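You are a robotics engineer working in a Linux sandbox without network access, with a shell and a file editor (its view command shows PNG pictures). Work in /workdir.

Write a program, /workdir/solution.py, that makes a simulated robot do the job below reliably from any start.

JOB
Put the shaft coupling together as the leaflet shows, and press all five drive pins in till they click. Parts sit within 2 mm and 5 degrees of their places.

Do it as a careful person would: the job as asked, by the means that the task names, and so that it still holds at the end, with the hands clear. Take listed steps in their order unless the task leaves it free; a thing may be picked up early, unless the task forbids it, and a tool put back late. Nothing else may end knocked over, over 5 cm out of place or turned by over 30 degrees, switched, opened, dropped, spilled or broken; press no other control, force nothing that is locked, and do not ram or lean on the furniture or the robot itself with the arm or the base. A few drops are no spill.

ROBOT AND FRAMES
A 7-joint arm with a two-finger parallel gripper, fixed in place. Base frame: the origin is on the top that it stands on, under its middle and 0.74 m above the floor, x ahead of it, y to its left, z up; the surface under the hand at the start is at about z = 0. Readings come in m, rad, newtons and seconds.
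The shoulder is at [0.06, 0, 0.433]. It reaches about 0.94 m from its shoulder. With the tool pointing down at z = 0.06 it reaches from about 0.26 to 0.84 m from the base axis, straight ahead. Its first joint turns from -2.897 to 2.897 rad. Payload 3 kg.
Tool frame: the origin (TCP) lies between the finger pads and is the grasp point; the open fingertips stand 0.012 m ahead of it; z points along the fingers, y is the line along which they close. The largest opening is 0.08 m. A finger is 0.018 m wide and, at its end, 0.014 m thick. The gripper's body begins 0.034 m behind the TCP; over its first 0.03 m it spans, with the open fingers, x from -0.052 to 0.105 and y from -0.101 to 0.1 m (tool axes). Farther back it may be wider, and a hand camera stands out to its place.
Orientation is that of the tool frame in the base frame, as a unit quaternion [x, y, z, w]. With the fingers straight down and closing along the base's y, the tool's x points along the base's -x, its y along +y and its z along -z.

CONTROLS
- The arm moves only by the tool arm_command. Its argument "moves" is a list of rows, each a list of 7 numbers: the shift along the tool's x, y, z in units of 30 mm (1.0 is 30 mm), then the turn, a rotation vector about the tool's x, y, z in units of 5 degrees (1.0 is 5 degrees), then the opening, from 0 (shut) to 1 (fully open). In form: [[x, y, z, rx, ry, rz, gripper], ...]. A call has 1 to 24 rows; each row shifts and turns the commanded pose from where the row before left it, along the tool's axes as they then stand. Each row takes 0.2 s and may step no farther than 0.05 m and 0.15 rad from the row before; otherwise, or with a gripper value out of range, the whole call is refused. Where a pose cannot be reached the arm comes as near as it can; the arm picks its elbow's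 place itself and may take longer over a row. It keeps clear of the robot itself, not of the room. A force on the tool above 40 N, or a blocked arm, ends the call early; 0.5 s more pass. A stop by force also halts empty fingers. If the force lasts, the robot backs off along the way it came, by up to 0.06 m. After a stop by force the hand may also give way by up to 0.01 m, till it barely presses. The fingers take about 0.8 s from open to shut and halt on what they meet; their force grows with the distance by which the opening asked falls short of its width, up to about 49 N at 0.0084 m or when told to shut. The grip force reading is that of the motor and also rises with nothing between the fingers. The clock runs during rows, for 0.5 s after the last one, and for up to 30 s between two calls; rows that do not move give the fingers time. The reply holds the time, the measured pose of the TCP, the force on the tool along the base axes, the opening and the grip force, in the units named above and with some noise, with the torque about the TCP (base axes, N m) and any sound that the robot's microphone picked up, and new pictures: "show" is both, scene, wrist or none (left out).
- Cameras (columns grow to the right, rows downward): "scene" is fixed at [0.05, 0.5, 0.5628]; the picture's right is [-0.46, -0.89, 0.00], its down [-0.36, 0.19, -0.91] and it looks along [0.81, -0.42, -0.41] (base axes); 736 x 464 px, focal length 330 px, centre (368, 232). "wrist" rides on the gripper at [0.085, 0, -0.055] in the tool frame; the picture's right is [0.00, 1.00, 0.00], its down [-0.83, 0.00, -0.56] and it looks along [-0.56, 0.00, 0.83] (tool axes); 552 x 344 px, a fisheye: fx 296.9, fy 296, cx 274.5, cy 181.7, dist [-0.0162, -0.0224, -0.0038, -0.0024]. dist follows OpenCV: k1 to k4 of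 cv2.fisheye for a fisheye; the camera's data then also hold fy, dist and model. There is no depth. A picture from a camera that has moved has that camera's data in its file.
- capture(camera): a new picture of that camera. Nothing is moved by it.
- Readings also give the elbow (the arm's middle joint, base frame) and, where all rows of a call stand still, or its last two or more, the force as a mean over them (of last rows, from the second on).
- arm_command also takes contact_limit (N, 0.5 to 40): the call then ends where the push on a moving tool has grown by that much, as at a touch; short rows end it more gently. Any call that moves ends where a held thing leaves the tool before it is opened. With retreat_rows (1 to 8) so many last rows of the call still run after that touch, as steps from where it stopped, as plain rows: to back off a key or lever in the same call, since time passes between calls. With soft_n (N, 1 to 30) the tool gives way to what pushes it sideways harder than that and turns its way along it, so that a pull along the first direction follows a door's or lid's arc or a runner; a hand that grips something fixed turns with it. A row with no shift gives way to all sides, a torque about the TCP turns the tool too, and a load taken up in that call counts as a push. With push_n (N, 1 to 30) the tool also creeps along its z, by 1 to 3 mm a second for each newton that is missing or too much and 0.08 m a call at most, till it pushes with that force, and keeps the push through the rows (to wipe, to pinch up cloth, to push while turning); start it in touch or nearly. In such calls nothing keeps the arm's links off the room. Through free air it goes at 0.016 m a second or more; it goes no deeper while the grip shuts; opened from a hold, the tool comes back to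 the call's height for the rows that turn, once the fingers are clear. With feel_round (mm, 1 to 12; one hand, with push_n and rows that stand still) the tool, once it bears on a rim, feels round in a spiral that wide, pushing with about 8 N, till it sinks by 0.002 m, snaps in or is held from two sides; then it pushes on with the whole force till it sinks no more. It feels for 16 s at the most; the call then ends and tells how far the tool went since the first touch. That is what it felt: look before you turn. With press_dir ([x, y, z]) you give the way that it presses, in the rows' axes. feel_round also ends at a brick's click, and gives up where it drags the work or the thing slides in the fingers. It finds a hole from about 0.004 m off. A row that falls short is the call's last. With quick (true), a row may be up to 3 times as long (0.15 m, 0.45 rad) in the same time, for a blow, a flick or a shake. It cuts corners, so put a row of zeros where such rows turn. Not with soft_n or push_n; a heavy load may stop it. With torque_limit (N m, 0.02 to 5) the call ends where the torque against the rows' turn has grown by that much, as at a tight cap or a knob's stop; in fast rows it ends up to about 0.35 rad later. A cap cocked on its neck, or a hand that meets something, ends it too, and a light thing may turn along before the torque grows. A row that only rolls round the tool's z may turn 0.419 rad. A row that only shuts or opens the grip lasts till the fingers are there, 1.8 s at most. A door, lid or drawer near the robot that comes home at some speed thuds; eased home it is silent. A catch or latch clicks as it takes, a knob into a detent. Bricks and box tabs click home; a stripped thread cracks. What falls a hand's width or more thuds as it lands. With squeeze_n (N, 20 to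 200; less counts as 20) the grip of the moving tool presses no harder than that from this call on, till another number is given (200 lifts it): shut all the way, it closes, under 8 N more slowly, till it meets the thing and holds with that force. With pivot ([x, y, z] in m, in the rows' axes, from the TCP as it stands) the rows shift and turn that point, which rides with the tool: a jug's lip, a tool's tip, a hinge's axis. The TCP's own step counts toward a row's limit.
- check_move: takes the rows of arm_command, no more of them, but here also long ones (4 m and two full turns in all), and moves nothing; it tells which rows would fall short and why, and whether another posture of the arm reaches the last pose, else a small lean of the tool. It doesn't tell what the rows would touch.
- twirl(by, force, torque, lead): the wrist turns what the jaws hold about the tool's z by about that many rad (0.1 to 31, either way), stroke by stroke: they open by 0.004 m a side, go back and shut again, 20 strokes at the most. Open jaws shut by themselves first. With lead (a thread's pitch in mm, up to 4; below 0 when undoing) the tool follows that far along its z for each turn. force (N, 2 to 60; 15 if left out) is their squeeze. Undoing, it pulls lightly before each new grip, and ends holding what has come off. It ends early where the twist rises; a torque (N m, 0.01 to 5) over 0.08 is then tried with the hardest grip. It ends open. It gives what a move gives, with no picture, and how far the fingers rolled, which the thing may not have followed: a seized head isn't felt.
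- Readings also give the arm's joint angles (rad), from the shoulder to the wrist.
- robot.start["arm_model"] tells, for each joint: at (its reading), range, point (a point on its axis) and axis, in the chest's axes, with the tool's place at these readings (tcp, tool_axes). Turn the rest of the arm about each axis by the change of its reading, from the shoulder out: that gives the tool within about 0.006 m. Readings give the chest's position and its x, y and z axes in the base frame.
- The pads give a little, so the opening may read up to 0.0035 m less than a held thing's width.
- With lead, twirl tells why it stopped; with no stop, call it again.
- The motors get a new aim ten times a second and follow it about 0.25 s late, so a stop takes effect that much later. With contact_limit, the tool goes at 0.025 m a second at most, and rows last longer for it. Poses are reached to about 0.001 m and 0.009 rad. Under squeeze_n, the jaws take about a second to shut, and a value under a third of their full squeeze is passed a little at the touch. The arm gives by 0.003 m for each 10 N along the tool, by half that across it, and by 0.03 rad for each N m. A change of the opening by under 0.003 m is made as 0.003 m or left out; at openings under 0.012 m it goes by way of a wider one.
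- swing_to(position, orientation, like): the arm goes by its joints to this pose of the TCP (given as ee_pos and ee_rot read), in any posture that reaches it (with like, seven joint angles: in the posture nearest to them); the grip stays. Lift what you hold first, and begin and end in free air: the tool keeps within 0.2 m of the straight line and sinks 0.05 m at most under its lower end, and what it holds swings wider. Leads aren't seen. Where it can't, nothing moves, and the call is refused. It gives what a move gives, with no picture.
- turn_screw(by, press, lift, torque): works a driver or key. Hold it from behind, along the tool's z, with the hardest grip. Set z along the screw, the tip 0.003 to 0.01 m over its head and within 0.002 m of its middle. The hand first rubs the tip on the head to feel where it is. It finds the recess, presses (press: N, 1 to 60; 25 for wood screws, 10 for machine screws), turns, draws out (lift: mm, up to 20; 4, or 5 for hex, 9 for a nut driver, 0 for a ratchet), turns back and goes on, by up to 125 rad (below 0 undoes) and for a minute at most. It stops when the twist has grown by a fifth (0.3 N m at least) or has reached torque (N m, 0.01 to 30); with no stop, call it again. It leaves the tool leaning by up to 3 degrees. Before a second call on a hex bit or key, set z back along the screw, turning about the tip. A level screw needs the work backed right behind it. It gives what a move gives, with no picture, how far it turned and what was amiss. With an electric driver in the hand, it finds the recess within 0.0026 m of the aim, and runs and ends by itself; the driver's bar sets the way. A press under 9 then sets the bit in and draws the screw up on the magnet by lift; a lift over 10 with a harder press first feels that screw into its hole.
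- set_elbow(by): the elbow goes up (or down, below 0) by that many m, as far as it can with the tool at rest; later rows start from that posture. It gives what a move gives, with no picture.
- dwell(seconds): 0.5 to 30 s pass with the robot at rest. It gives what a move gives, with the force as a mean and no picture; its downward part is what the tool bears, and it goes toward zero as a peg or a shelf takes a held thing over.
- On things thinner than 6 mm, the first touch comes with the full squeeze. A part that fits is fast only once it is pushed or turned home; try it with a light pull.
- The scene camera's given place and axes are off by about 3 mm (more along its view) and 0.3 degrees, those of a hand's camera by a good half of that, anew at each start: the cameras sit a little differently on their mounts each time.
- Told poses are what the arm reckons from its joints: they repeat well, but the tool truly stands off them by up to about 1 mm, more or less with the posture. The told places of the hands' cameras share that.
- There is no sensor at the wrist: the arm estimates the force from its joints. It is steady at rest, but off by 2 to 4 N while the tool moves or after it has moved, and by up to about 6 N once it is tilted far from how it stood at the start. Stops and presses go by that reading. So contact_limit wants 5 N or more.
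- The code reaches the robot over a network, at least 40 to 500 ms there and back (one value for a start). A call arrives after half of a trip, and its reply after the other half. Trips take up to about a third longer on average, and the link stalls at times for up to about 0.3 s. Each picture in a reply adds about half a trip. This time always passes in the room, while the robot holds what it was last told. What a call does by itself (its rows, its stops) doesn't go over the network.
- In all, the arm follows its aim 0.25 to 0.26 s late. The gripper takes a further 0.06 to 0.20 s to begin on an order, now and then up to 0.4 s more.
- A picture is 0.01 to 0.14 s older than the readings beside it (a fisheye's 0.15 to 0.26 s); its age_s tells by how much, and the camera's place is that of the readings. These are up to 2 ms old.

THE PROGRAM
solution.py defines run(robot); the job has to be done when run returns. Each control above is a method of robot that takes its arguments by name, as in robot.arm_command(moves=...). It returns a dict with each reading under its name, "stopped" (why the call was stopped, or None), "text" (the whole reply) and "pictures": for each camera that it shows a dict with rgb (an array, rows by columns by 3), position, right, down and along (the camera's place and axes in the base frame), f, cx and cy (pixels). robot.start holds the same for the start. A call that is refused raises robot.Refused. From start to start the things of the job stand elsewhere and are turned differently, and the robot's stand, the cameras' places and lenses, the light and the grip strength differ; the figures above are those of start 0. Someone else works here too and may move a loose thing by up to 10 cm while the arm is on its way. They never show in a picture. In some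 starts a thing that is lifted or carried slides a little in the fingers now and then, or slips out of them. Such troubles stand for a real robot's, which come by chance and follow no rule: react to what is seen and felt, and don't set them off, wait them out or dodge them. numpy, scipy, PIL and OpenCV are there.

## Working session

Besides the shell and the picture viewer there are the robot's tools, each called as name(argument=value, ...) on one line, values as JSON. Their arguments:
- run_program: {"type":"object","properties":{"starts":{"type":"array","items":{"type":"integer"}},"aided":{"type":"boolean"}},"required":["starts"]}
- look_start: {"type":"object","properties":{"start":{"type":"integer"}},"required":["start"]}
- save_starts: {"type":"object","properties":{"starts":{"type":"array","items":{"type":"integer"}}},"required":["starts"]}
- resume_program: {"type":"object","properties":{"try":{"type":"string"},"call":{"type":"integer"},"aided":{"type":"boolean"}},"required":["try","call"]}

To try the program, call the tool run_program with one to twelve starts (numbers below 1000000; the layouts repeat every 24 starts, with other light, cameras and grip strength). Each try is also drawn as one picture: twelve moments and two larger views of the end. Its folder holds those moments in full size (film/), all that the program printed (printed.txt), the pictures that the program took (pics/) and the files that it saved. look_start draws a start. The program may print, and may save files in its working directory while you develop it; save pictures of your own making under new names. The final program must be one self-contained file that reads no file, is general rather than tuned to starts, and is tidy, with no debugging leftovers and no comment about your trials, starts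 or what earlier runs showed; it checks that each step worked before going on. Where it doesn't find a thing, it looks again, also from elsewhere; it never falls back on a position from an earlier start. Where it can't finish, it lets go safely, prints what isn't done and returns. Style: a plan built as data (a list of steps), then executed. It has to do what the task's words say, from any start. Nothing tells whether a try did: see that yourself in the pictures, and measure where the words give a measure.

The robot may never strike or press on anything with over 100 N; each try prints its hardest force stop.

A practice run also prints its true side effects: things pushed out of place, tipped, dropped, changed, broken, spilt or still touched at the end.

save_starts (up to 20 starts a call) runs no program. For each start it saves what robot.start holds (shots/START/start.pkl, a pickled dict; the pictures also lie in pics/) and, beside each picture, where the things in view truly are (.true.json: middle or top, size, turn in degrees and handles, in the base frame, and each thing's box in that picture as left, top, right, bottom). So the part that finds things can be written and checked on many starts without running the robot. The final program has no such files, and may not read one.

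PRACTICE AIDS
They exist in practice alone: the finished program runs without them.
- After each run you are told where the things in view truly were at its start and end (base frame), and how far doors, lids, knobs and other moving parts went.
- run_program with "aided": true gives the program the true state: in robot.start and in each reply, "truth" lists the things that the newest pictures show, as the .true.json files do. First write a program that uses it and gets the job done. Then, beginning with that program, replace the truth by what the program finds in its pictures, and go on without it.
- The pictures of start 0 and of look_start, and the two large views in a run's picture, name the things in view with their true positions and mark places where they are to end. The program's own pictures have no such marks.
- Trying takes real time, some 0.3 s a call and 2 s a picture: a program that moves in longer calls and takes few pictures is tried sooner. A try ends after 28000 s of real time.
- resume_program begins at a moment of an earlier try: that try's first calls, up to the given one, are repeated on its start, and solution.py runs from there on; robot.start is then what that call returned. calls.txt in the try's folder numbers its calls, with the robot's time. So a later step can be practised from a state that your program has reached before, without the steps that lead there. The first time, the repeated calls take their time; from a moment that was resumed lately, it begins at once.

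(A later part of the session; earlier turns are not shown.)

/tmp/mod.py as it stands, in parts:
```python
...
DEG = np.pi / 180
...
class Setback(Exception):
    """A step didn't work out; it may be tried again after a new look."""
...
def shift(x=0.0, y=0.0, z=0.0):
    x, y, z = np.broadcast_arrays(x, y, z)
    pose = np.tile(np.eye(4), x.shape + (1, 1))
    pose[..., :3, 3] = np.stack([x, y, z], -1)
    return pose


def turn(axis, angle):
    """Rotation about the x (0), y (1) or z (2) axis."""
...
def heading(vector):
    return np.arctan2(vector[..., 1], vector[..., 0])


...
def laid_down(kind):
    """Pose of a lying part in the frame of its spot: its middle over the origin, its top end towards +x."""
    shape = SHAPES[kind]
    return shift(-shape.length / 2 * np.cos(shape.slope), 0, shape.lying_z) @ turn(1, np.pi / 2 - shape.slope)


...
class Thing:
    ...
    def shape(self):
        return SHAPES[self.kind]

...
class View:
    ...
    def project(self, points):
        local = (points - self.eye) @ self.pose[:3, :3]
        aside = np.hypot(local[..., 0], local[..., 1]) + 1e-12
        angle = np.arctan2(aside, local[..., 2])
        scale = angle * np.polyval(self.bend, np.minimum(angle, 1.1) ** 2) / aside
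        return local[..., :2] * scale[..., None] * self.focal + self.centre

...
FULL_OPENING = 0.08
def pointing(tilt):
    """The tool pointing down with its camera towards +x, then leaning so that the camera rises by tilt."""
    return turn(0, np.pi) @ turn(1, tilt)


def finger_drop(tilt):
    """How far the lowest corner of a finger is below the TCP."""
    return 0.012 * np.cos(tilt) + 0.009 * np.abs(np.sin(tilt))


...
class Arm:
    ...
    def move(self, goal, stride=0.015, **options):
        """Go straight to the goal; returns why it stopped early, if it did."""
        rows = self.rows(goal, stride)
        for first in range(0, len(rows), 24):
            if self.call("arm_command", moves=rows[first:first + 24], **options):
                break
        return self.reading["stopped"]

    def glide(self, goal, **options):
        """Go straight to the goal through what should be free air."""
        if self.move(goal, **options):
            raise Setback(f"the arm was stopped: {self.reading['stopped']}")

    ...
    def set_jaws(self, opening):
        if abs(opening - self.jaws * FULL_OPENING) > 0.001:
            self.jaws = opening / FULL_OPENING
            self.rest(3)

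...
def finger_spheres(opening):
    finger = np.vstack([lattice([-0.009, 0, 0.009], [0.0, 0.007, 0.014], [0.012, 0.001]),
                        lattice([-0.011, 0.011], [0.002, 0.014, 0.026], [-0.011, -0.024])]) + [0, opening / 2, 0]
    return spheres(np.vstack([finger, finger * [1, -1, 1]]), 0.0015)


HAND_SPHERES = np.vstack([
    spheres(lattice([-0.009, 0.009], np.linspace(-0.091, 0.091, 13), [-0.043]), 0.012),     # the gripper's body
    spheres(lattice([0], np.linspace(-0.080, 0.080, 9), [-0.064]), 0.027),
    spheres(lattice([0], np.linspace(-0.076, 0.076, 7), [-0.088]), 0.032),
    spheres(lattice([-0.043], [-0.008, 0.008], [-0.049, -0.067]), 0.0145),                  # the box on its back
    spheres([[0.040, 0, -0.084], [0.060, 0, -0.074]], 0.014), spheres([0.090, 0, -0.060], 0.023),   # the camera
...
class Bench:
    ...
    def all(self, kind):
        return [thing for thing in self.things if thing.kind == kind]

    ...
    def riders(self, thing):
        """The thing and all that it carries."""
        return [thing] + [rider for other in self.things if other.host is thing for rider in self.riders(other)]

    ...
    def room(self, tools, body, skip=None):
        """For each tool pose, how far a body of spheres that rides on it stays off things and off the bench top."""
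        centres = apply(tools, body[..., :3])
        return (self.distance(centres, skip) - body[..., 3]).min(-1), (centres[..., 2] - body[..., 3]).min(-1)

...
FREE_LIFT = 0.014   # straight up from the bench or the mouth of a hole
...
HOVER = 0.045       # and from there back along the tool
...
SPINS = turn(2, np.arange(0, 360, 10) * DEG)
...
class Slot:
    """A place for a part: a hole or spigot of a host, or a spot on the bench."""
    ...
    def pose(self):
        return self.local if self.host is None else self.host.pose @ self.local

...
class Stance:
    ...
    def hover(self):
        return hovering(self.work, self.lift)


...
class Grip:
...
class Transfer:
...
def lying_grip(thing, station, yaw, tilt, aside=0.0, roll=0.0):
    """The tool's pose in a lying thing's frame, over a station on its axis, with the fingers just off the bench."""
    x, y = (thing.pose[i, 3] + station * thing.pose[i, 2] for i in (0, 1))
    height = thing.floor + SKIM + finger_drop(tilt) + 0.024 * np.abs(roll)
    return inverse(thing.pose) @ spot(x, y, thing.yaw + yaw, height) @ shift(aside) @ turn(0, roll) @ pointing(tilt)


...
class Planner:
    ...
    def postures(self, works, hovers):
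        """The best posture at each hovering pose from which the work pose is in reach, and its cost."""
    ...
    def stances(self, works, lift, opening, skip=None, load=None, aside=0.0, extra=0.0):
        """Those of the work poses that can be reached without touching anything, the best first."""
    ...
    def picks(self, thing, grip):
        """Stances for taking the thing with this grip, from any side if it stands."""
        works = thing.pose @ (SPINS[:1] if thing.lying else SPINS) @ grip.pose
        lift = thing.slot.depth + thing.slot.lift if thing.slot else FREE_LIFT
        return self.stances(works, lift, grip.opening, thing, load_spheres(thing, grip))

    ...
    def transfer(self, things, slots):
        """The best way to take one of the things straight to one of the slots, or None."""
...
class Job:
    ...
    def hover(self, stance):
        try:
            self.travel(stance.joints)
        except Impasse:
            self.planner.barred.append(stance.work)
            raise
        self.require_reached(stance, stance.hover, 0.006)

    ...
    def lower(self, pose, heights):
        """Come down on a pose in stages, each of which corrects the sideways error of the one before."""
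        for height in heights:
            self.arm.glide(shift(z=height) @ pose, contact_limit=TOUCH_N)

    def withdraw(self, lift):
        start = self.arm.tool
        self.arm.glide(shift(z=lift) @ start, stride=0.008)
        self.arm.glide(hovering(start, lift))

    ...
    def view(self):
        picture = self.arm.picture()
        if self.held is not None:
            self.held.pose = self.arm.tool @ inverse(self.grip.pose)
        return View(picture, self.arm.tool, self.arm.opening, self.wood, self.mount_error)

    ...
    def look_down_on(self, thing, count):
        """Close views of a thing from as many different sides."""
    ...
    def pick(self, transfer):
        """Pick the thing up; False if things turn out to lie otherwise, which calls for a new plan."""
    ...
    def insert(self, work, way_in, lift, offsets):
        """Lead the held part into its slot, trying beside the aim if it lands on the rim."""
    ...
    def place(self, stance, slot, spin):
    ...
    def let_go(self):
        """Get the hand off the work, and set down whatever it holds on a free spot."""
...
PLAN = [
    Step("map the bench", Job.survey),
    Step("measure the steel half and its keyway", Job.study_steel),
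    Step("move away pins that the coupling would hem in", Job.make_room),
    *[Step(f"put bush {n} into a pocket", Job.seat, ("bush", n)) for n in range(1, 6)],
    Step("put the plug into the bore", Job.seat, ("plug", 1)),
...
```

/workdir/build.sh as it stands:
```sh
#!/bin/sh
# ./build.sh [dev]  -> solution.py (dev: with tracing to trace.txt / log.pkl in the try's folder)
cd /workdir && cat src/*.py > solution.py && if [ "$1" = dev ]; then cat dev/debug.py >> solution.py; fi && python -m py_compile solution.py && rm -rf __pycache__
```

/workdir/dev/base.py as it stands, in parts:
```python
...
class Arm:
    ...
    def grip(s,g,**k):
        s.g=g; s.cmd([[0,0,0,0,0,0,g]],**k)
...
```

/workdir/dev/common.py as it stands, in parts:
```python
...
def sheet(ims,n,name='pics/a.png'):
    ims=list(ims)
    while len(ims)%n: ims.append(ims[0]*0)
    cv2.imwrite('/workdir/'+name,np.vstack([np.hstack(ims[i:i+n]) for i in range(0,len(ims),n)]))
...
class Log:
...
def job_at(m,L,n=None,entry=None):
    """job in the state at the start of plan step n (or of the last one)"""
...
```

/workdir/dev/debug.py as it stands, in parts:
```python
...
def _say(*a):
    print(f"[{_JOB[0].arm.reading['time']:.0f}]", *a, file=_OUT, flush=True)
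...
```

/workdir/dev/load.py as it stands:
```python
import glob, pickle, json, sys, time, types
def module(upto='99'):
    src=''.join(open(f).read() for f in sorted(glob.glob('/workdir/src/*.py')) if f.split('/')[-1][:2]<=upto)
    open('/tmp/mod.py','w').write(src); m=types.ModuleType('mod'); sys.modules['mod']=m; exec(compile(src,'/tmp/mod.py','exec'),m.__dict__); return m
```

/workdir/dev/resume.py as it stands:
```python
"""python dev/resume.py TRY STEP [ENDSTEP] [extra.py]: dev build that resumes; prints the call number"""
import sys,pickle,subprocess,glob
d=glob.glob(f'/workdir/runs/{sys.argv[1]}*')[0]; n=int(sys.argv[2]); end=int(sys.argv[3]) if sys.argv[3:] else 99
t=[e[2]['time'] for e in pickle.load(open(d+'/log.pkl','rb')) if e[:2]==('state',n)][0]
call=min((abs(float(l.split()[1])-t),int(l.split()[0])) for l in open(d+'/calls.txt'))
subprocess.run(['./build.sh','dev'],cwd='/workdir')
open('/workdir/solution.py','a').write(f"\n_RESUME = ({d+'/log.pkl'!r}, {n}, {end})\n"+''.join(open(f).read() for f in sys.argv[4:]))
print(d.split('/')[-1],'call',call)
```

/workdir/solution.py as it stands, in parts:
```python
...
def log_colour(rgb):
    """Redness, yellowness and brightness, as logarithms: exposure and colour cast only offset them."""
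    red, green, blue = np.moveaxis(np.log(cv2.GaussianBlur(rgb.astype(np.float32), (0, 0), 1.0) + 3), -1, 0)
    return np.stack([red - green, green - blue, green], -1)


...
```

```bash
cd /workdir && cp -r src dev/src_030 && cat > dev/tuck.py <<'EOF'

# ===== dev only: push a part under the flange on purpose, to practise finding it again =====
_seat0 = Job.seat; _TUCKED = set()
def _tuck(self, kind):
    rng = np.random.default_rng(int(abs(self.steel.pose[0, 3]) * 1e6) + len(kind))
    lying = kind == 'pin' or rng.random() < 0.6
    for attempt in range(6):
        things = [t for t in self.bench.all(kind) if not t.done]
        centre = shift(*self.steel.pose[:2, 3]); best = None
        for az in rng.permutation(np.arange(0, 360, 20)) * DEG:
            frame = centre @ turn(2, az + np.pi)
            way = frame @ shift(-np.linspace(0.15, 0.066, 6), 0, 0.002 + finger_drop(50 * DEG)) @ pointing(50 * DEG)
            later = replace(self.bench, things=[t for t in self.bench.things])
            if later.room(way, np.vstack([finger_spheres(0.0), HAND_SPHERES]))[0].min() < 0.0: continue
            st = self.planner.stances(way[:1], FREE_LIFT, 0.0)
            if not st or not self.planner.postures(way[-1:], way[:1])[1][0] < 4: continue
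            rest = laid_down(kind) if lying else np.eye(4)
            slots = [Slot(frame @ shift(-0.10) @ turn(2, s * np.pi / 2) @ rest) for s in ((1, -1) if lying else (0,))]
            if lying and kind == 'bush':
                best = None
                slots = [Slot(frame @ shift(-0.10))]
            tr = self.planner.transfer(things, slots)
            if tr is not None: best = tr, st[0], way; break
        if best is None: _say('no tuck'); return
        tr, st, way = best
        if not self.pick(tr): continue
        self.place(tr.place, tr.slot, tr.spin)
        self.arm.set_jaws(0.0); self.hover(st); self.lower(st.work, (0.02, 0.005, 0.0))
        self.arm.move(way[-1], stride=0.004, contact_limit=8)
        self.bench.things.remove(tr.thing)
        self.arm.glide(st.work); self.withdraw(st.lift)
        _say('FAULT tucked', kind, 'az', round(az / DEG))
        raise Setback('tucked on purpose')
def _seat(self, kind, count):
    if kind in _TUCK and kind not in _TUCKED:
        _TUCKED.add(kind); _tuck(self, kind)
    return _seat0(self, kind, count)
Job.seat = _seat
_TUCK = ('pin', 'bush')
EOF
cat > dev/peek_probe.py <<'EOF'

def _recover(self):
    self.let_go(); self.arm.set_jaws(FULL_OPENING)
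    centre = shift(*self.steel.pose[:2, 3])
    self.look_down_on(self.steel, 1)
    for az in np.arange(0, 360, 60) * DEG:
        for d, h, tilt in ((0.12, 0.06, 0), (0.11, 0.065, -20)):
            tool = (centre @ turn(2, az) @ shift(d, 0, h) @ pointing(tilt * DEG))[None]
            st = self.planner.stances(tool @ shift(z=HOVER), 0.0, FULL_OPENING)
            _say('peek', az / DEG, tilt, st and st[0].cost)
            if st:
                with suppress(Setback):
                    self.hover(st[0]); v = self.view(); _say('  v', v.number)
    raise SystemExit
Job.recover = _recover
EOF
python - <<'EOF'
import pickle,glob
for d in sorted(glob.glob('/workdir/runs/02[59]_start*')):
    L=pickle.load(open(d+'/log.pkl','rb')); print(d,[e[1] for e in L if e[0]=='state'][:30], [e[2]['things'][0][1][:2,3].round(2) for e in L if e[0]=='state'][:1])
EOF
python dev/resume.py 025_start33 10 99 dev/tuck.py dev/peek_probe.py
```

```text
/workdir/runs/025_start24 [1, 2, 3, 4, 5, 6, 7, 8, 9, 10, 11, 12, 13, 14, 15, 16, 17, 18, 19, 20] [array([0.75, 0.28])]
/workdir/runs/025_start33 [1, 2, 3, 4, 5, 6, 7, 8, 9] [array([0.47, 0.27])]
/workdir/runs/025_start35 [1, 2, 3, 4, 5, 6, 7, 8, 9, 10, 11, 12, 13, 14, 15, 16, 17, 18] [array([0.18, 0.43])]
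/workdir/runs/025_start40 [1, 2, 3, 4, 5, 6, 7] [array([0.43, 0.06])]
/workdir/runs/025_start41 [1, 2, 3, 4, 5, 6, 7, 8, 9] [array([0.4 , 0.38])]
/workdir/runs/025_start44 [1, 2, 3, 4, 5, 6, 7, 8] [array([0.28, 0.47])]
/workdir/runs/029_start44 [1, 2, 3, 4, 5, 6, 7, 8, 9] [array([0.28, 0.47])]
/workdir/runs/029_start86 [1, 2, 3, 4, 5, 6, 7, 8, 9] [array([0.39, 0.18])]Traceback (most recent call last):
  File "/workdir/dev/resume.py", line 4, in <module>
    t=[e[2]['time'] for e in pickle.load(open(d+'/log.pkl','rb')) if e[:2]==('state',n)][0]
      ~~~~~~~~~~~~~~~~~~~~~~~~~~~~~~~~~~~~~~~~~~~~~~~~~~~~~~~~~~~~~~~~~~~~~~~~~~~~~~~~~~^^^
IndexError: list index out of range
```

```bash
cd /workdir && python - <<'EOF'
import pickle,glob
for d in sorted(glob.glob('/workdir/runs/021_start*')):
    L=pickle.load(open(d+'/log.pkl','rb')); print(d,[e[1] for e in L if e[0]=='state'][-1:], [e[2]['things'][0][1][:2,3].round(2) for e in L if e[0]=='state'][:1])
EOF
python dev/resume.py 021_start52 10 99 dev/tuck.py dev/peek_probe.py
```

```text
/workdir/runs/021_start43 [19] [array([0.72, 0.28])]
/workdir/runs/021_start48 [19] [array([0.75, 0.28])]
/workdir/runs/021_start51 [19] [array([0.35, 0.47])]
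/workdir/runs/021_start52 [19] [array([0.41, 0.37])]
/workdir/runs/021_start54 [19] [array([0.68, 0.18])]
/workdir/runs/021_start55 [19] [array([0.47, 0.26])]
/workdir/runs/021_start58 [19] [array([0.25, 0.38])]
/workdir/runs/021_start61 [19] [array([0.16, 0.72])]
/workdir/runs/021_start62 [19] [array([0.39, 0.17])]
/workdir/runs/021_start63 [19] [array([0.24, 0.27])]
/workdir/runs/021_start69 [19] [array([0.6 , 0.09])]
/workdir/runs/021_start71 [19] [array([0.17, 0.33])]
021_start52 call (0.0, 239)
```

```bash
cd /workdir && python dev/resume.py 021_start52 9 99 dev/tuck.py dev/peek_probe.py
```

```text
021_start52 call (0.0, 214)
```

resume_program(try="021_start52", call=214, aided=true)

```text
start 52: the program ran to its end; ended at 660 s after 86 calls; force stops 0; side effects: none; picture: runs/032_start52/film.png
truly, at the start (base frame, m): steel coupling half middle [0.413, 0.374, 0.023], turned -176.0 degrees; centring plug middle [0.308, 0.285, 0.02], turned -137.0 degrees; alloy coupling half middle [0.213, 0.036, 0.019], turned -103.0 degrees; buffer bush middle [0.157, 0.51, 0.01], turned 176.0 degrees; buffer bush middle [0.458, 0.624, 0.01], turned -133.0 degrees; buffer bush middle [0.235, 0.33, 0.01], turned -87.0 degrees; buffer bush middle [0.323, 0.525, 0.01], turned -27.0 degrees; buffer bush middle [0.335, 0.654, 0.01], turned -167.0 degrees; drive pin middle [0.263, 0.158, 0.008], turned -39.0 degrees; drive pin middle [0.303, 0.437, 0.008], turned 24.0 degrees; drive pin middle [0.195, 0.257, 0.008], turned -114.0 degrees; drive pin middle [0.527, 0.038, 0.008], turned -14.0 degrees; drive pin middle [0.367, 0.04, 0.008], turned -103.0 degrees; shaft coupling leaflet middle [0.611, 0.335, 0.133], turned -94.0 degrees; pin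 block middle [0.43, 0.11, 0.013], turned -90.0 degrees
truly, at the end (base frame, m): steel coupling half middle [0.398, 0.429, 0.023], turned -174.0 degrees; alloy coupling half middle [0.398, 0.429, 0.069], turned -174.0 degrees; buffer bush middle [0.358, 0.425, 0.04], turned -90.0 degrees; buffer bush middle [0.389, 0.39, 0.04], turned -62.0 degrees; drive pin middle [0.263, 0.158, 0.008], turned -39.0 degrees; drive pin middle [0.358, 0.425, 0.052], turned -165.0 degrees; drive pin middle [0.196, 0.257, 0.008], turned -115.0 degrees; drive pin middle [0.527, 0.038, 0.008], turned -14.0 degrees; drive pin middle [0.367, 0.04, 0.008], turned -103.0 degrees; pin block middle [0.43, 0.11, 0.013], turned -90.0 degrees; shaft coupling leaflet middle [0.611, 0.335, 0.133], turned -94.0 degrees
set pin 2 into its hole: the arm was stopped: stopped in row 1: the held thing left the tool; the commanded pose is now the measured one
```

```bash
cd /workdir && cat runs/032_start52/trace.txt | cut -c1-220
```

```text
[491] STEP 9 put the alloy half on, keyway over keyway
[491] STEP 10 set pin 1 into its hole
[491] PLAN w18 pin at [304.27 436.22   7.8 ] -> alloy0 cost 2.6 (0.4,1.4) tilts 45,-39 q [ 1.22  0.64  0.01  2.36 -2.18  0.7  -0.18] [ 2.12  0.75 -0.76  2.57  0.63 -0.29  0.66] 0.8s
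[494]    vias 1 0.5s
[505]   fit_level pin v1 sup 0.98 d [-0.5  -0.99  0.08] r [ 0.   -0.    5.03] TRUE-ERR [-1.2  -0.63 -0.12] 
[505]   fit_level pin v1 sup 0.97 d [-2.46  0.15  0.08] r [ 0.   -0.    1.51] TRUE-ERR [-1.19 -0.63 -0.12] 
[505]   fit_level pin v1 sup 0.44 d [-1.4  -1.35 -0.11] r [ 0.    0.   -4.73] TRUE-ERR [-2.1  -0.99 -0.31] 
[515]   pick True 0.0167
[515]    vias 1 0.5s
[525]   measure_grip pin v2 sup 0.91 d [ 0.46  0.69 -0.07] r [ 0.    0.29 -0.  ] TRUE-ERR [-0.98  0.2   0.74] 
[525]   measure_grip pin v2 sup 0.93 d [ 0.98  0.7  -0.56] r [ 0.   -1.66 -0.  ] TRUE-ERR [-1.67  0.01  0.79] 
[525]   fit_level alloy v2 sup 0.95 d [ 0.38  0.61 -0.59] r [-0.    0.   -0.03] TRUE-ERR [-1.09 -0.06 -0.37] yaw -0.4 
[534]   insert True way 10.0 off [ 0.17 -0.23 -0.08] F [0.2, -1.5, 0.6]
[540]   fit_seated pin v3 sup 0.88 d [-0.18 -0.29  0.  ] r [ 0.27 -0.05  0.  ] TRUE-ERR [-1.08 -0.25  0.03] 
[540] STEP 11 press pin 1 till it clicks
[540] no tuck
[543]    vias 1 0.5s
[551]   fit_level alloy v4 sup 0.96 d [ 0.64 -0.12 -0.15] r [-0.   -0.    0.02] TRUE-ERR [-0.45 -0.17 -0.52] yaw -0.4 
[574]     arm_command   ['heard: snap'] F [-2.5, -4.7, 13.2] at [357.4 425.7  84.9]
[579]   push True
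[579] STEP 12 set pin 2 into its hole
[579] PLAN w18 pin at [193.08 256.4    7.8 ] -> alloy4 cost 2.6 (1.0,1.0) tilts 45,-39 q [ 0.81  0.61 -0.04  2.44  0.71  0.87  0.06] [ 0.95  0.91  0.18  1.37 -0.38  1.54 -3.38] 0.7s
[585]   fit_level pin v5 sup 0.96 d [ 0.76 -1.06  0.04] r [-0.    0.    2.08] TRUE-ERR [-0.14 -0.69 -0.15] 
[585]   fit_level pin v5 sup 0.96 d [ 1.78 -0.1   0.04] r [-0.    0.   -0.68] TRUE-ERR [-0.14 -0.69 -0.16] 
[585]   fit_level pin v5 sup 0.43 d [ 1.69 -0.9  -0.12] r [-0.   -0.   -6.59] TRUE-ERR [ 0.79 -0.54 -0.31] 
[595]     arm_command STOP stopped in row 1: the held thing left the tool [] F [-1.3, -2.5, 0.4] at [212.5 256.9  32.6]
[595] !! SETBACK in pick the arm was stopped: stopped in row 1: the held thing left the tool; the commanded pose is now the measured one
[606] peek 0.0 0 []
[606] peek 0.0 -20 []
[606] peek 59.99999999999999 0 []
[606] peek 59.99999999999999 -20 2.7286057311601444
[615]   v 7
[615] peek 119.99999999999999 0 1.9224227361986326
[615]    vias 1 0.5s
[630]   v 8
[630] peek 119.99999999999999 -20 2.4428937644908384
[634]   v 9
[634] peek 180.0 0 1.195600371174528
[634]    vias 1 0.6s
[640]   v 10
[640] peek 180.0 -20 1.4025772940135652
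[644]   v 11
[644] peek 239.99999999999997 0 1.1542119984429962
[644]    vias 1 0.5s
[652]   v 12
[652] peek 239.99999999999997 -20 1.7244884130793787
[660]   v 13
[660] peek 300.0 0 []
[660] peek 300.0 -20 []
[660] END cpu 14 real 914
```

```bash
cd /workdir && export OMP_NUM_THREADS=1 && cat > /tmp/t30.py <<'EOF'
import sys; sys.path.insert(0,'/workdir/dev')
from common import *
m=module('70'); globals().update({k:v for k,v in m.__dict__.items() if not k.startswith('__')})
L=Log(m,'021_start52'); j=job_at(m,L,9)
b=replace(j.bench,things=j.bench.riders(j.steel),leaflet=None,posts=np.zeros((0,3)))
frame=shift(*j.steel.pose[:2,3])@turn(2,np.pi/2)
for tilt in (30,40,45,50,55,60):
    way=frame@shift(-np.arange(0.09,0.05,-0.005),0,0.002+finger_drop(tilt*DEG))@pointing(tilt*DEG)
    print(tilt,'fing',b.room(way,finger_spheres(0.0))[0]*1000,'hand',b.room(way,HAND_SPHERES)[0]*1000,b.room(way,HAND_SPHERES)[1][0]*1000)
L=Log(m,'032_start52')
sheet([L.view(n).rgb[...,::-1] for n in range(7,14)],3)
EOF
python /tmp/t30.py
```

```text
30 fing [24.04 20.08 15.35 10.82  6.85  3.51 -1.49 -6.49] hand [9.1  6.34 4.23 2.92 2.53 2.53 2.53 1.2 ] 23.327549630850765
40 fing [21.88 17.93 14.58 10.86  6.45  3.35  1.18 -3.82] hand [26.24 22.6  19.24 16.23 13.66 11.62 10.22  8.23] 12.373932300915326
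45 fing [21.04 16.99 13.51 11.1   6.56  3.05  2.53 -2.46] hand [34.7  30.78 27.05 23.57 20.38 17.56 15.19 11.53] 6.591883092036786
50 fing [20.39 16.22 12.6  10.06  6.85  2.99  2.26 -1.11] hand [42.99 38.9  34.89 31.05 27.42 24.03 19.56 14.63] 0.664533124833647
55 fing [19.92 15.64 11.87  9.16  7.28  3.17  2.07  0.24] hand [47.02 44.88 42.1  37.11 32.11 27.12 22.13 17.14] -5.363006888411902
60 fing [19.64 15.25 11.33  8.42  7.53  3.57  2.03  1.56] hand [51.26 48.59 44.74 39.74 34.74 29.74 24.74 19.74] -11.444863728670898
```

View /workdir/pics/a.png

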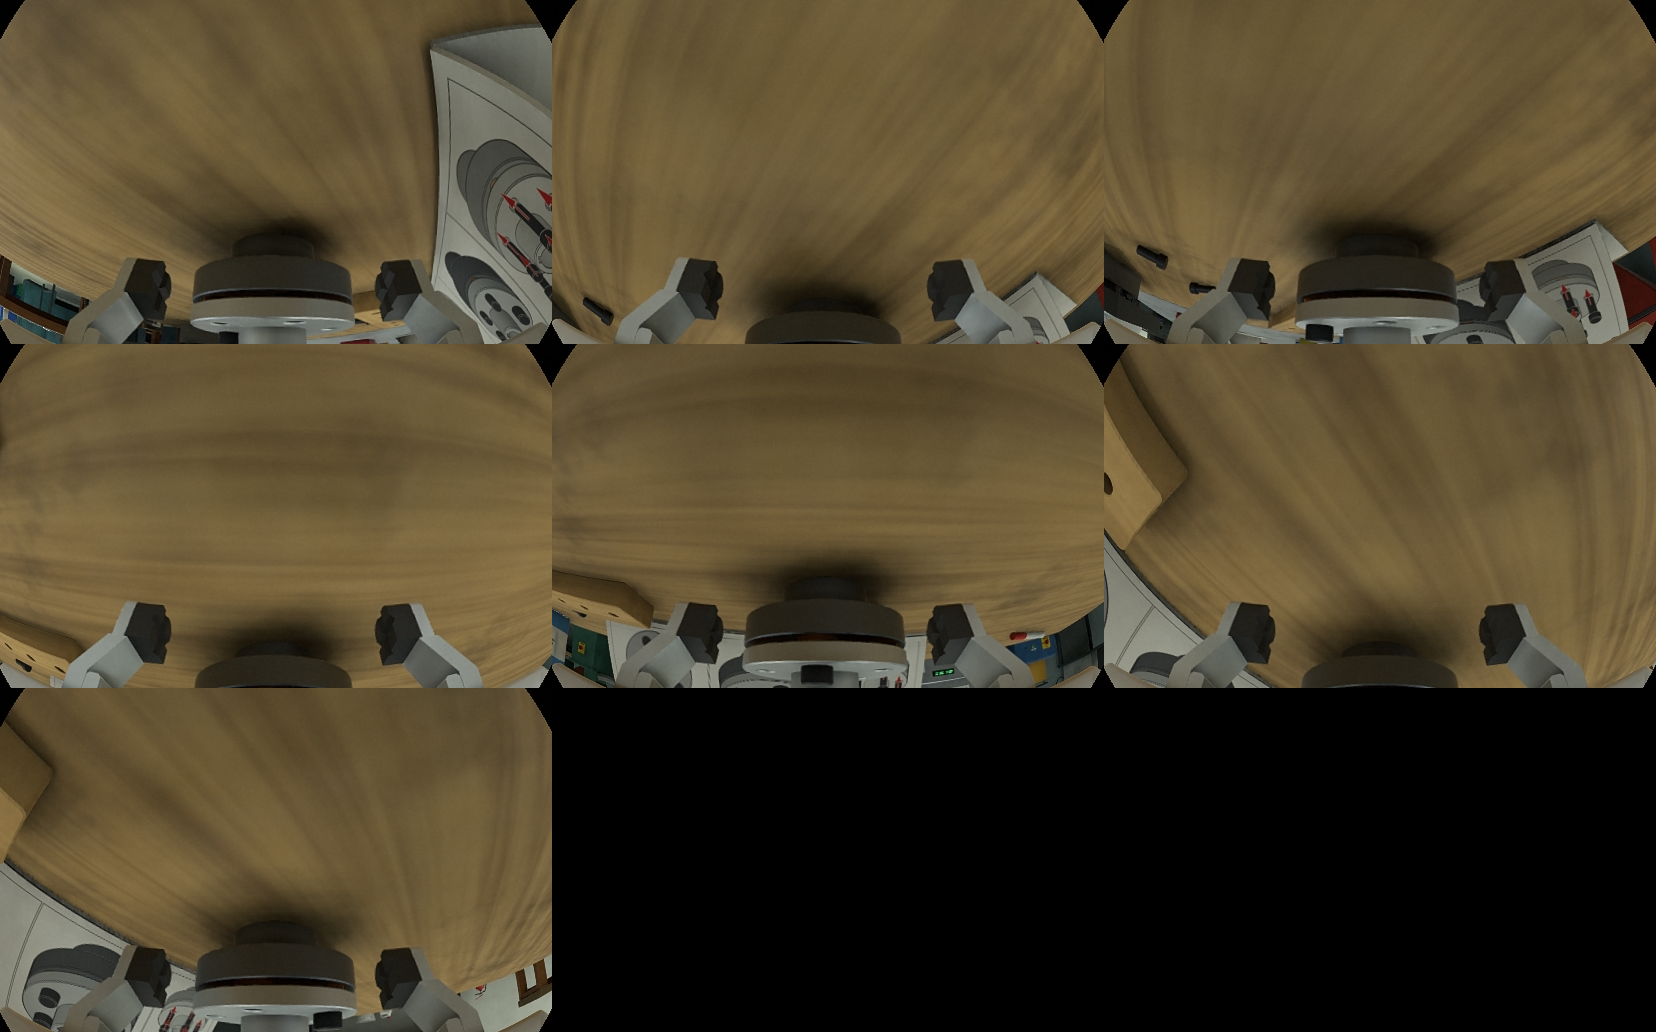

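```bash
cd /workdir && sed -i 's/finger_drop(50 \* DEG)) @ pointing(50 \* DEG)/finger_drop(45 * DEG)) @ pointing(45 * DEG)/; s/np.linspace(0.15, 0.066, 6)/np.linspace(0.14, 0.060, 6)/' dev/tuck.py && cat >> dev/tuck.py <<'EOF'
for _s in PLAN:
    if _s.action.__name__ == 'seat': _s.action = _seat
EOF
sed -i "s/((0.12, 0.06, 0), (0.11, 0.065, -20))/((0.11, 0.065, -20), (0.075, 0.045, -15))/" dev/peek_probe.py
cat > /tmp/edit.py <<'EOF'
s=open('/workdir/dev/peek_probe.py').read()
s=s.replace("def _recover(self):\n","_recover0 = Job.recover\ndef _recover(self):\n    if not _TUCKED: return _recover0(self)\n")
open('/workdir/dev/peek_probe.py','w').write(s)
EOF
python /tmp/edit.py; python dev/resume.py 021_start52 9 99 dev/tuck.py dev/peek_probe.py
```

```text
021_start52 call (0.0, 214)
```

resume_program(try="021_start52", call=214, aided=true)

```text
start 52: the program ran to its end; ended at 1005 s after 247 calls; force stops 0; side effects: none; picture: runs/033_start52/film.png
truly, at the start (base frame, m): steel coupling half middle [0.413, 0.374, 0.023], turned -176.0 degrees; centring plug middle [0.308, 0.285, 0.02], turned -137.0 degrees; alloy coupling half middle [0.213, 0.036, 0.019], turned -103.0 degrees; buffer bush middle [0.157, 0.51, 0.01], turned 176.0 degrees; buffer bush middle [0.458, 0.624, 0.01], turned -133.0 degrees; buffer bush middle [0.235, 0.33, 0.01], turned -87.0 degrees; buffer bush middle [0.323, 0.525, 0.01], turned -27.0 degrees; buffer bush middle [0.335, 0.654, 0.01], turned -167.0 degrees; drive pin middle [0.263, 0.158, 0.008], turned -39.0 degrees; drive pin middle [0.303, 0.437, 0.008], turned 24.0 degrees; drive pin middle [0.195, 0.257, 0.008], turned -114.0 degrees; drive pin middle [0.527, 0.038, 0.008], turned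 -14.0 degrees; drive pin middle [0.367, 0.04, 0.008], turned -103.0 degrees; shaft coupling leaflet middle [0.611, 0.335, 0.133], turned -94.0 degrees; pin block middle [0.43, 0.11, 0.013], turned -90.0 degrees
truly, at the end (base frame, m): steel coupling half middle [0.398, 0.429, 0.023], turned -174.0 degrees; alloy coupling half middle [0.398, 0.429, 0.069], turned -174.0 degrees; buffer bush middle [0.358, 0.425, 0.04], turned -90.0 degrees; buffer bush middle [0.389, 0.39, 0.04], turned -62.0 degrees; drive pin middle [0.153, 0.488, 0.008], turned 99.0 degrees; drive pin middle [0.358, 0.425, 0.052], turned -164.0 degrees; drive pin middle [0.382, 0.466, 0.052], turned 108.0 degrees; drive pin middle [0.432, 0.409, 0.052], turned -44.0 degrees; drive pin middle [0.389, 0.39, 0.052], turned -73.0 degrees; pin block middle [0.43, 0.11, 0.013], turned -90.0 degrees; shaft coupling leaflet middle [0.611, 0.335, 0.133], turned -94.0 degrees
set pin 5 into its hole: the arm was stopped: the held thing left the tool; the commanded pose is now the measured one
```

```bash
cd /workdir && grep -n -i "tuck\|FAULT\|STEP" runs/033_start52/trace.txt | head -8; export OMP_NUM_THREADS=1; cat > /tmp/t31.py <<'EOF'
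import sys; sys.path.insert(0,'/workdir/dev')
from common import *
m=module('70'); globals().update({k:v for k,v in m.__dict__.items() if not k.startswith('__')})
L=Log(m,'021_start52'); self=job_at(m,L,9); kind='pin'
things=[t for t in self.bench.all(kind) if not t.done]
centre = shift(*self.steel.pose[:2, 3])
for az in np.arange(0,360,20)*DEG:
    frame = centre @ turn(2, az + np.pi)
    way = frame @ shift(-np.linspace(0.14, 0.060, 6), 0, 0.002 + finger_drop(45 * DEG)) @ pointing(45 * DEG)
    r=self.bench.room(way, np.vstack([finger_spheres(0.0), HAND_SPHERES]))[0].min()
    st = self.planner.stances(way[:1], FREE_LIFT, 0.0)
    c=self.planner.postures(way[-1:], way[:1])[1][0]
    slots = [Slot(frame @ shift(-0.10) @ turn(2, s * np.pi / 2) @ laid_down(kind)) for s in (1,-1)]
    tr=self.planner.transfer(things,slots) if r>0 and st else None
    print(round(az/DEG),round(r,4),len(st),c,tr and tr.cost)
EOF
python /tmp/t31.py
```

```text
1:[491] STEP 9 put the alloy half on, keyway over keyway
2:[491] STEP 10 set pin 1 into its hole
3:[491] no tuck
16:[571] STEP 11 press pin 1 till it clicks
21:[607] STEP 12 set pin 2 into its hole
33:[653] STEP 13 press pin 2 till it clicks
37:[691] STEP 14 set pin 3 into its hole
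55:[771] STEP 15 press pin 3 till it clicks
0 -0.1036 0 inf None
20 -0.0952 0 inf None
40 -0.0651 0 inf None
60 -0.0263 0 inf None
80 0.0025 0 inf None
100 0.0025 0 inf None
120 0.0025 1 0.13856738268231789 None
140 0.0025 1 0.2040340790524725 None
160 -0.0042 1 0.2852099864134284 None
180 -0.0057 1 0.3945303097970909 None
200 0.0025 1 0.4926807183459063 None
220 0.0025 0 inf None
240 0.0025 0 inf None
260 0.0025 1 0.5097948604816683 None
280 -0.0194 0 0.4111243910456303 None
300 -0.0445 0 0.4927566944803417 None
320 -0.0825 0 inf None
340 -0.1032 0 inf None
```

```bash
cd /workdir && cat > dev/tuck.py <<'EOF'

# ===== dev only: push a part under the flange on purpose, to practise finding it again =====
_seat0 = Job.seat; _TUCKED = set()
def _tuck_plan(self, kind, rng):
    centre = shift(*self.steel.pose[:2, 3]); picks = []
    for t in [t for t in self.bench.all(kind) if not t.done]:
        if t.lying: grips = [Grip(lying_grip(t, t.shape.length / 2, s * np.pi / 2, 45 * DEG), t.shape.length) for s in (1, -1)]
        else: grips = [Grip(shift(z=0.002 + finger_drop(45 * DEG)) @ pointing(45 * DEG), 0.022)]
        picks += [(p.cost, t, g if t.lying else replace(g, pose=SPINS[p.index] @ g.pose), p) for g in grips for p in self.planner.picks(t, g)[:1]]
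    _, t, g, p = min(picks, key=lambda x: x[0])
    for az in rng.permutation(np.arange(0, 360, 20)) * DEG:
        frame = centre @ turn(2, az + np.pi)
        way = frame @ shift(-np.linspace(0.12, 0.060, 7), 0, 0.0025 + finger_drop(45 * DEG)) @ pointing(45 * DEG)
        if self.bench.room(way, np.vstack([finger_spheres(0.0), HAND_SPHERES]), t)[0].min() < 0.0: continue
        if self.bench.room(way[:5], finger_spheres(g.opening), t)[0].min() < 0.0: continue
        st = self.planner.stances(way[:1], FREE_LIFT, g.opening, t)
        if st and self.planner.postures(way[-1:], way[:1])[1][0] < 4: return Transfer(t, g, p, None, None, st[0], 0), way, az
def _tuck(self, kind):
    rng = np.random.default_rng(int(abs(self.steel.pose[0, 3]) * 1e6) + len(kind) + _SEED)
    for attempt in range(6):
        plan = _tuck_plan(self, kind, rng)
        if plan is None: _say('no tuck'); return
        tr, way, az = plan; st = tr.place
        if not self.pick(tr): continue
        self.hover(st); self.lower(st.work, (0.02, 0.005, 0.001))
        self.arm.move(way[4], stride=0.004, contact_limit=8)
        self.arm.set_jaws(tr.grip.opening); self.held = None; _TUCKED.add(kind); self.bench.things.remove(tr.thing)
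        self.arm.glide(way[0]); self.arm.set_jaws(0.0)
        self.arm.move(way[-1], stride=0.004, contact_limit=8)
        self.arm.glide(st.work); self.withdraw(st.lift)
        _say('FAULT tucked', kind, 'az', round(az / DEG))
        raise Setback('tucked on purpose')
def _seat(self, kind, count):
    if kind in _TUCK and kind not in _TUCKED: _tuck(self, kind)
    return _seat0(self, kind, count)
Job.seat = _seat
_TUCK = ('pin', 'bush'); _SEED = 0
for _s in PLAN:
    if _s.action.__name__ == 'seat': _s.action = _seat
EOF
export OMP_NUM_THREADS=1; cat > /tmp/t31.py <<'EOF'
import sys; sys.path.insert(0,'/workdir/dev')
from common import *
m=module('70'); exec(open('/workdir/dev/tuck.py').read(),m.__dict__)
for r in '43 48 51 52 54 55 58 61 62 63 69 71'.split():
    L=Log(m,'021_start'+r)
    for n,kind in ((9,'pin'),(2,'bush')):
        p=m._tuck_plan(job_at(m,L,n),kind,np.random.default_rng(0)); print(r,kind,p and (round(p[2]/m.DEG),p[0].pick.cost))
EOF
python /tmp/t31.py;  python dev/resume.py 021_start52 9 99 dev/tuck.py dev/peek_probe.py
```

```text
43 pin (240, np.float64(0.8440886105311853))
43 bush (140, np.float64(0.2352122679118347))
48 pin (240, np.float64(0.3969981543427014))
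48 bush (140, np.float64(0.004904879939459132))
51 pin (200, np.float64(1.9366492404038471))
51 bush (220, np.float64(0.3960995411232553))
52 pin (260, np.float64(0.2744100302398286))
52 bush (100, np.float64(0.001827183349424996))
54 pin (240, np.float64(0.1034025482099754))
54 bush (240, np.float64(0.08354477495866303))
55 pin (60, np.float64(0.19205397265082672))
55 bush (60, np.float64(0.18956004531812007))
58 pin (40, np.float64(0.3709100333057059))
58 bush (40, np.float64(0.09777046331649328))
61 pin (200, np.float64(0.10440701646244761))
61 bush (200, np.float64(0.1548141543123998))
62 pin (40, np.float64(0.0632034594419418))
62 bush (40, np.float64(0.006097989361272578))
63 pin (40, np.float64(1.2871164201058394))
63 bush (80, np.float64(0.05675309176873012))
69 pin (80, np.float64(0.05600532187909148))
69 bush (120, np.float64(0.12063478078931907))
71 pin (40, np.float64(0.09795439150128564))
71 bush (80, np.float64(0.18346093659134216))
021_start52 call (0.0, 214)
```

resume_program(try="021_start52", call=214, aided=true)

```text
start 52: the program ran to its end; ended at 592 s after 49 calls; force stops 0; side effects: none; picture: runs/034_start52/film.png
truly, at the start (base frame, m): steel coupling half middle [0.413, 0.374, 0.023], turned -176.0 degrees; centring plug middle [0.308, 0.285, 0.02], turned -137.0 degrees; alloy coupling half middle [0.213, 0.036, 0.019], turned -103.0 degrees; buffer bush middle [0.157, 0.51, 0.01], turned 176.0 degrees; buffer bush middle [0.458, 0.624, 0.01], turned -133.0 degrees; buffer bush middle [0.235, 0.33, 0.01], turned -87.0 degrees; buffer bush middle [0.323, 0.525, 0.01], turned -27.0 degrees; buffer bush middle [0.335, 0.654, 0.01], turned -167.0 degrees; drive pin middle [0.263, 0.158, 0.008],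 turned -39.0 degrees; drive pin middle [0.303, 0.437, 0.008], turned 24.0 degrees; drive pin middle [0.195, 0.257, 0.008], turned -114.0 degrees; drive pin middle [0.527, 0.038, 0.008], turned -14.0 degrees; drive pin middle [0.367, 0.04, 0.008], turned -103.0 degrees; shaft coupling leaflet middle [0.611, 0.335, 0.133], turned -94.0 degrees; pin block middle [0.43, 0.11, 0.013], turned -90.0 degrees
truly, at the end (base frame, m): steel coupling half middle [0.398, 0.429, 0.023], turned -174.0 degrees; alloy coupling half middle [0.398, 0.429, 0.069], turned -174.0 degrees; buffer bush middle [0.358, 0.425, 0.04], turned -90.0 degrees; buffer bush middle [0.389, 0.39, 0.04], turned -62.0 degrees; drive pin middle [0.263, 0.158, 0.008], turned -39.0 degrees; drive pin middle [0.303, 0.437, 0.008], turned 24.0 degrees; drive pin middle [0.375, 0.465, 0.008], turned -101.0 degrees; drive pin middle [0.527, 0.038, 0.008], turned -14.0 degrees; drive pin middle [0.367, 0.04, 0.008], turned -103.0 degrees; pin block middle [0.43, 0.11, 0.013], turned -90.0 degrees; shaft coupling leaflet middle [0.611, 0.335, 0.133], turned -94.0 degrees
set pin 1 into its hole: tucked on purpose
```

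```bash
cd /workdir && export OMP_NUM_THREADS=1; cut -c1-200 runs/034_start52/trace.txt | tail -42; cat > /tmp/v30.py <<'EOF'
import sys; sys.path.insert(0,'/workdir/dev')
from common import *
m=module('70'); globals().update({k:v for k,v in m.__dict__.items() if not k.startswith('__')})
L=Log(m,sys.argv[1]); st=[e[2] for e in L.L if e[0]=='state'][-1]['things'][0][1]
ims=[]
for n in range(int(sys.argv[2]),max(L.pics)+1):
    v=L.view(n); c=v.project(st[None,:3,3]+[0,0,.01])[0]; s=2.5
    im=np.clip(255*(v.rgb[...,::-1]/np.median(v.rgb[...,1])/1.1)**0.7,0,255).astype(np.uint8)
    im=cv2.getRectSubPix(cv2.resize(im,None,fx=s,fy=s,interpolation=cv2.INTER_CUBIC),(520,300),tuple((c*s).tolist()))
    cv2.putText(im,f'{n} az {heading(v.eye-st[:3,3])/DEG:.0f} z {v.eye[2]:.2f}',(3,15),0,.5,(0,255,0),1); ims.append(im)
sheet(ims,3)
EOF
python /tmp/v30.py 034_start52 3
```

```text
[491] STEP 9 put the alloy half on, keyway over keyway
[491] STEP 10 set pin 1 into its hole
[493]    vias 1 0.4s
[500]   fit_level pin v1 sup 0.98 d [-0.71  0.21  0.08] r [ 0.    0.   -3.43] TRUE-ERR [-0.52  0.46 -0.12] 
[500]   fit_level pin v1 sup 0.98 d [1.39 1.06 0.08] r [ 0.    0.   -0.68] TRUE-ERR [-0.53  0.46 -0.12] 
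[500]   fit_level pin v1 sup 0.50 d [-0.38  0.2   0.03] r [-0.   -0.   -2.99] TRUE-ERR [-0.19  0.46 -0.16] 
[510]   pick True 0.0425
[510]    vias 1 0.5s
[538] FAULT tucked pin az 120
[547] peek 0.0 -20 []
[547] peek 0.0 -15 []
[547] peek 59.99999999999999 -20 2.1148676241823154
[556]   v 3
[556] peek 59.99999999999999 -15 []
[556] peek 119.99999999999999 -20 2.473784363481249
[556]    vias 1 1.0s
[573]   v 4
[573] peek 119.99999999999999 -15 []
[573] peek 180.0 -20 1.324239788692023
[573]    vias 1 0.5s
[580]   v 5
[580] peek 180.0 -15 []
[580] peek 239.99999999999997 -20 1.7639232771671687
[580]    vias 1 0.7s
[592]   v 6
[592] peek 239.99999999999997 -15 []
[592] peek 300.0 -20 []
[592] peek 300.0 -15 []
[592] END cpu 9 real 164
```

View /workdir/pics/a.png

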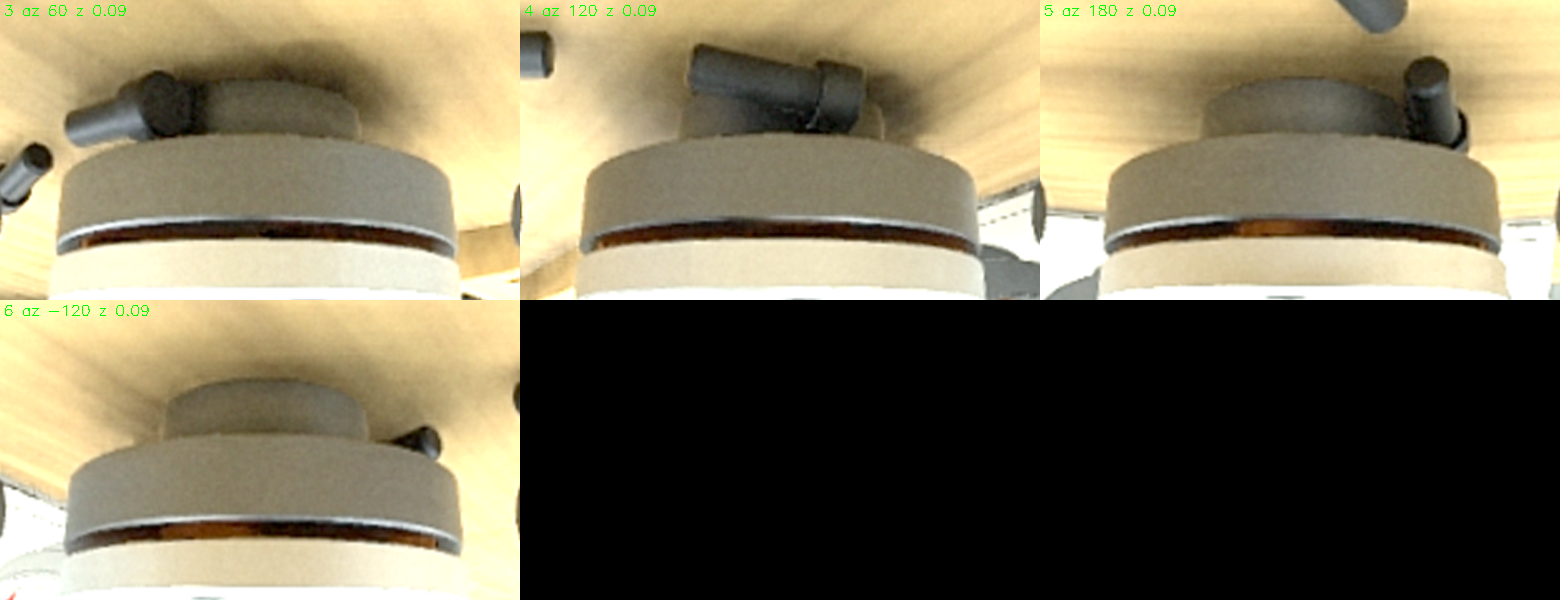

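```bash
cd /workdir && export OMP_NUM_THREADS=1; cat > /tmp/v31.py <<'EOF'
import sys; sys.path.insert(0,'/workdir/dev')
from common import *
m=module('70'); globals().update({k:v for k,v in m.__dict__.items() if not k.startswith('__')})
L=Log(m,sys.argv[1]); st=[e[2] for e in L.L if e[0]=='state'][-1]['things'][0][1]
ims=[]
for n in map(int,sys.argv[2:]):
    v=L.view(n); c=v.project(st[None,:3,3]+[0,0,.01])[0]; s=2
    lc=log_colour(v.rgb)-np.append(L.wood,0)
    for name,a in (('black',v.classes['black']),('orange',v.classes['orange']),('bright',(v.brightness+2.5)/2.5),('yellow',lc[...,1]+0.8),('red',2*lc[...,0]+.6)):
        im=cv2.cvtColor(np.clip(a*255,0,255).astype(np.uint8),cv2.COLOR_GRAY2BGR)
        im=cv2.getRectSubPix(cv2.resize(im,None,fx=s,fy=s,interpolation=cv2.INTER_CUBIC),(340,170),tuple((c*s).tolist()))
        cv2.putText(im,f'{n} {name}',(3,15),0,.5,(0,255,0),1); ims.append(im)
sheet(ims,5)
EOF
python /tmp/v31.py 034_start52 3 4 5 6; python dev/resume.py 021_start62 2 99 dev/tuck.py dev/peek_probe.py; sed -i "s/((0.11, 0.065, -20), (0.075, 0.045, -15))/((0.11, 0.065, -20),)/" dev/peek_probe.py solution.py
```

```text
021_start62 call (0.0, 27)
```

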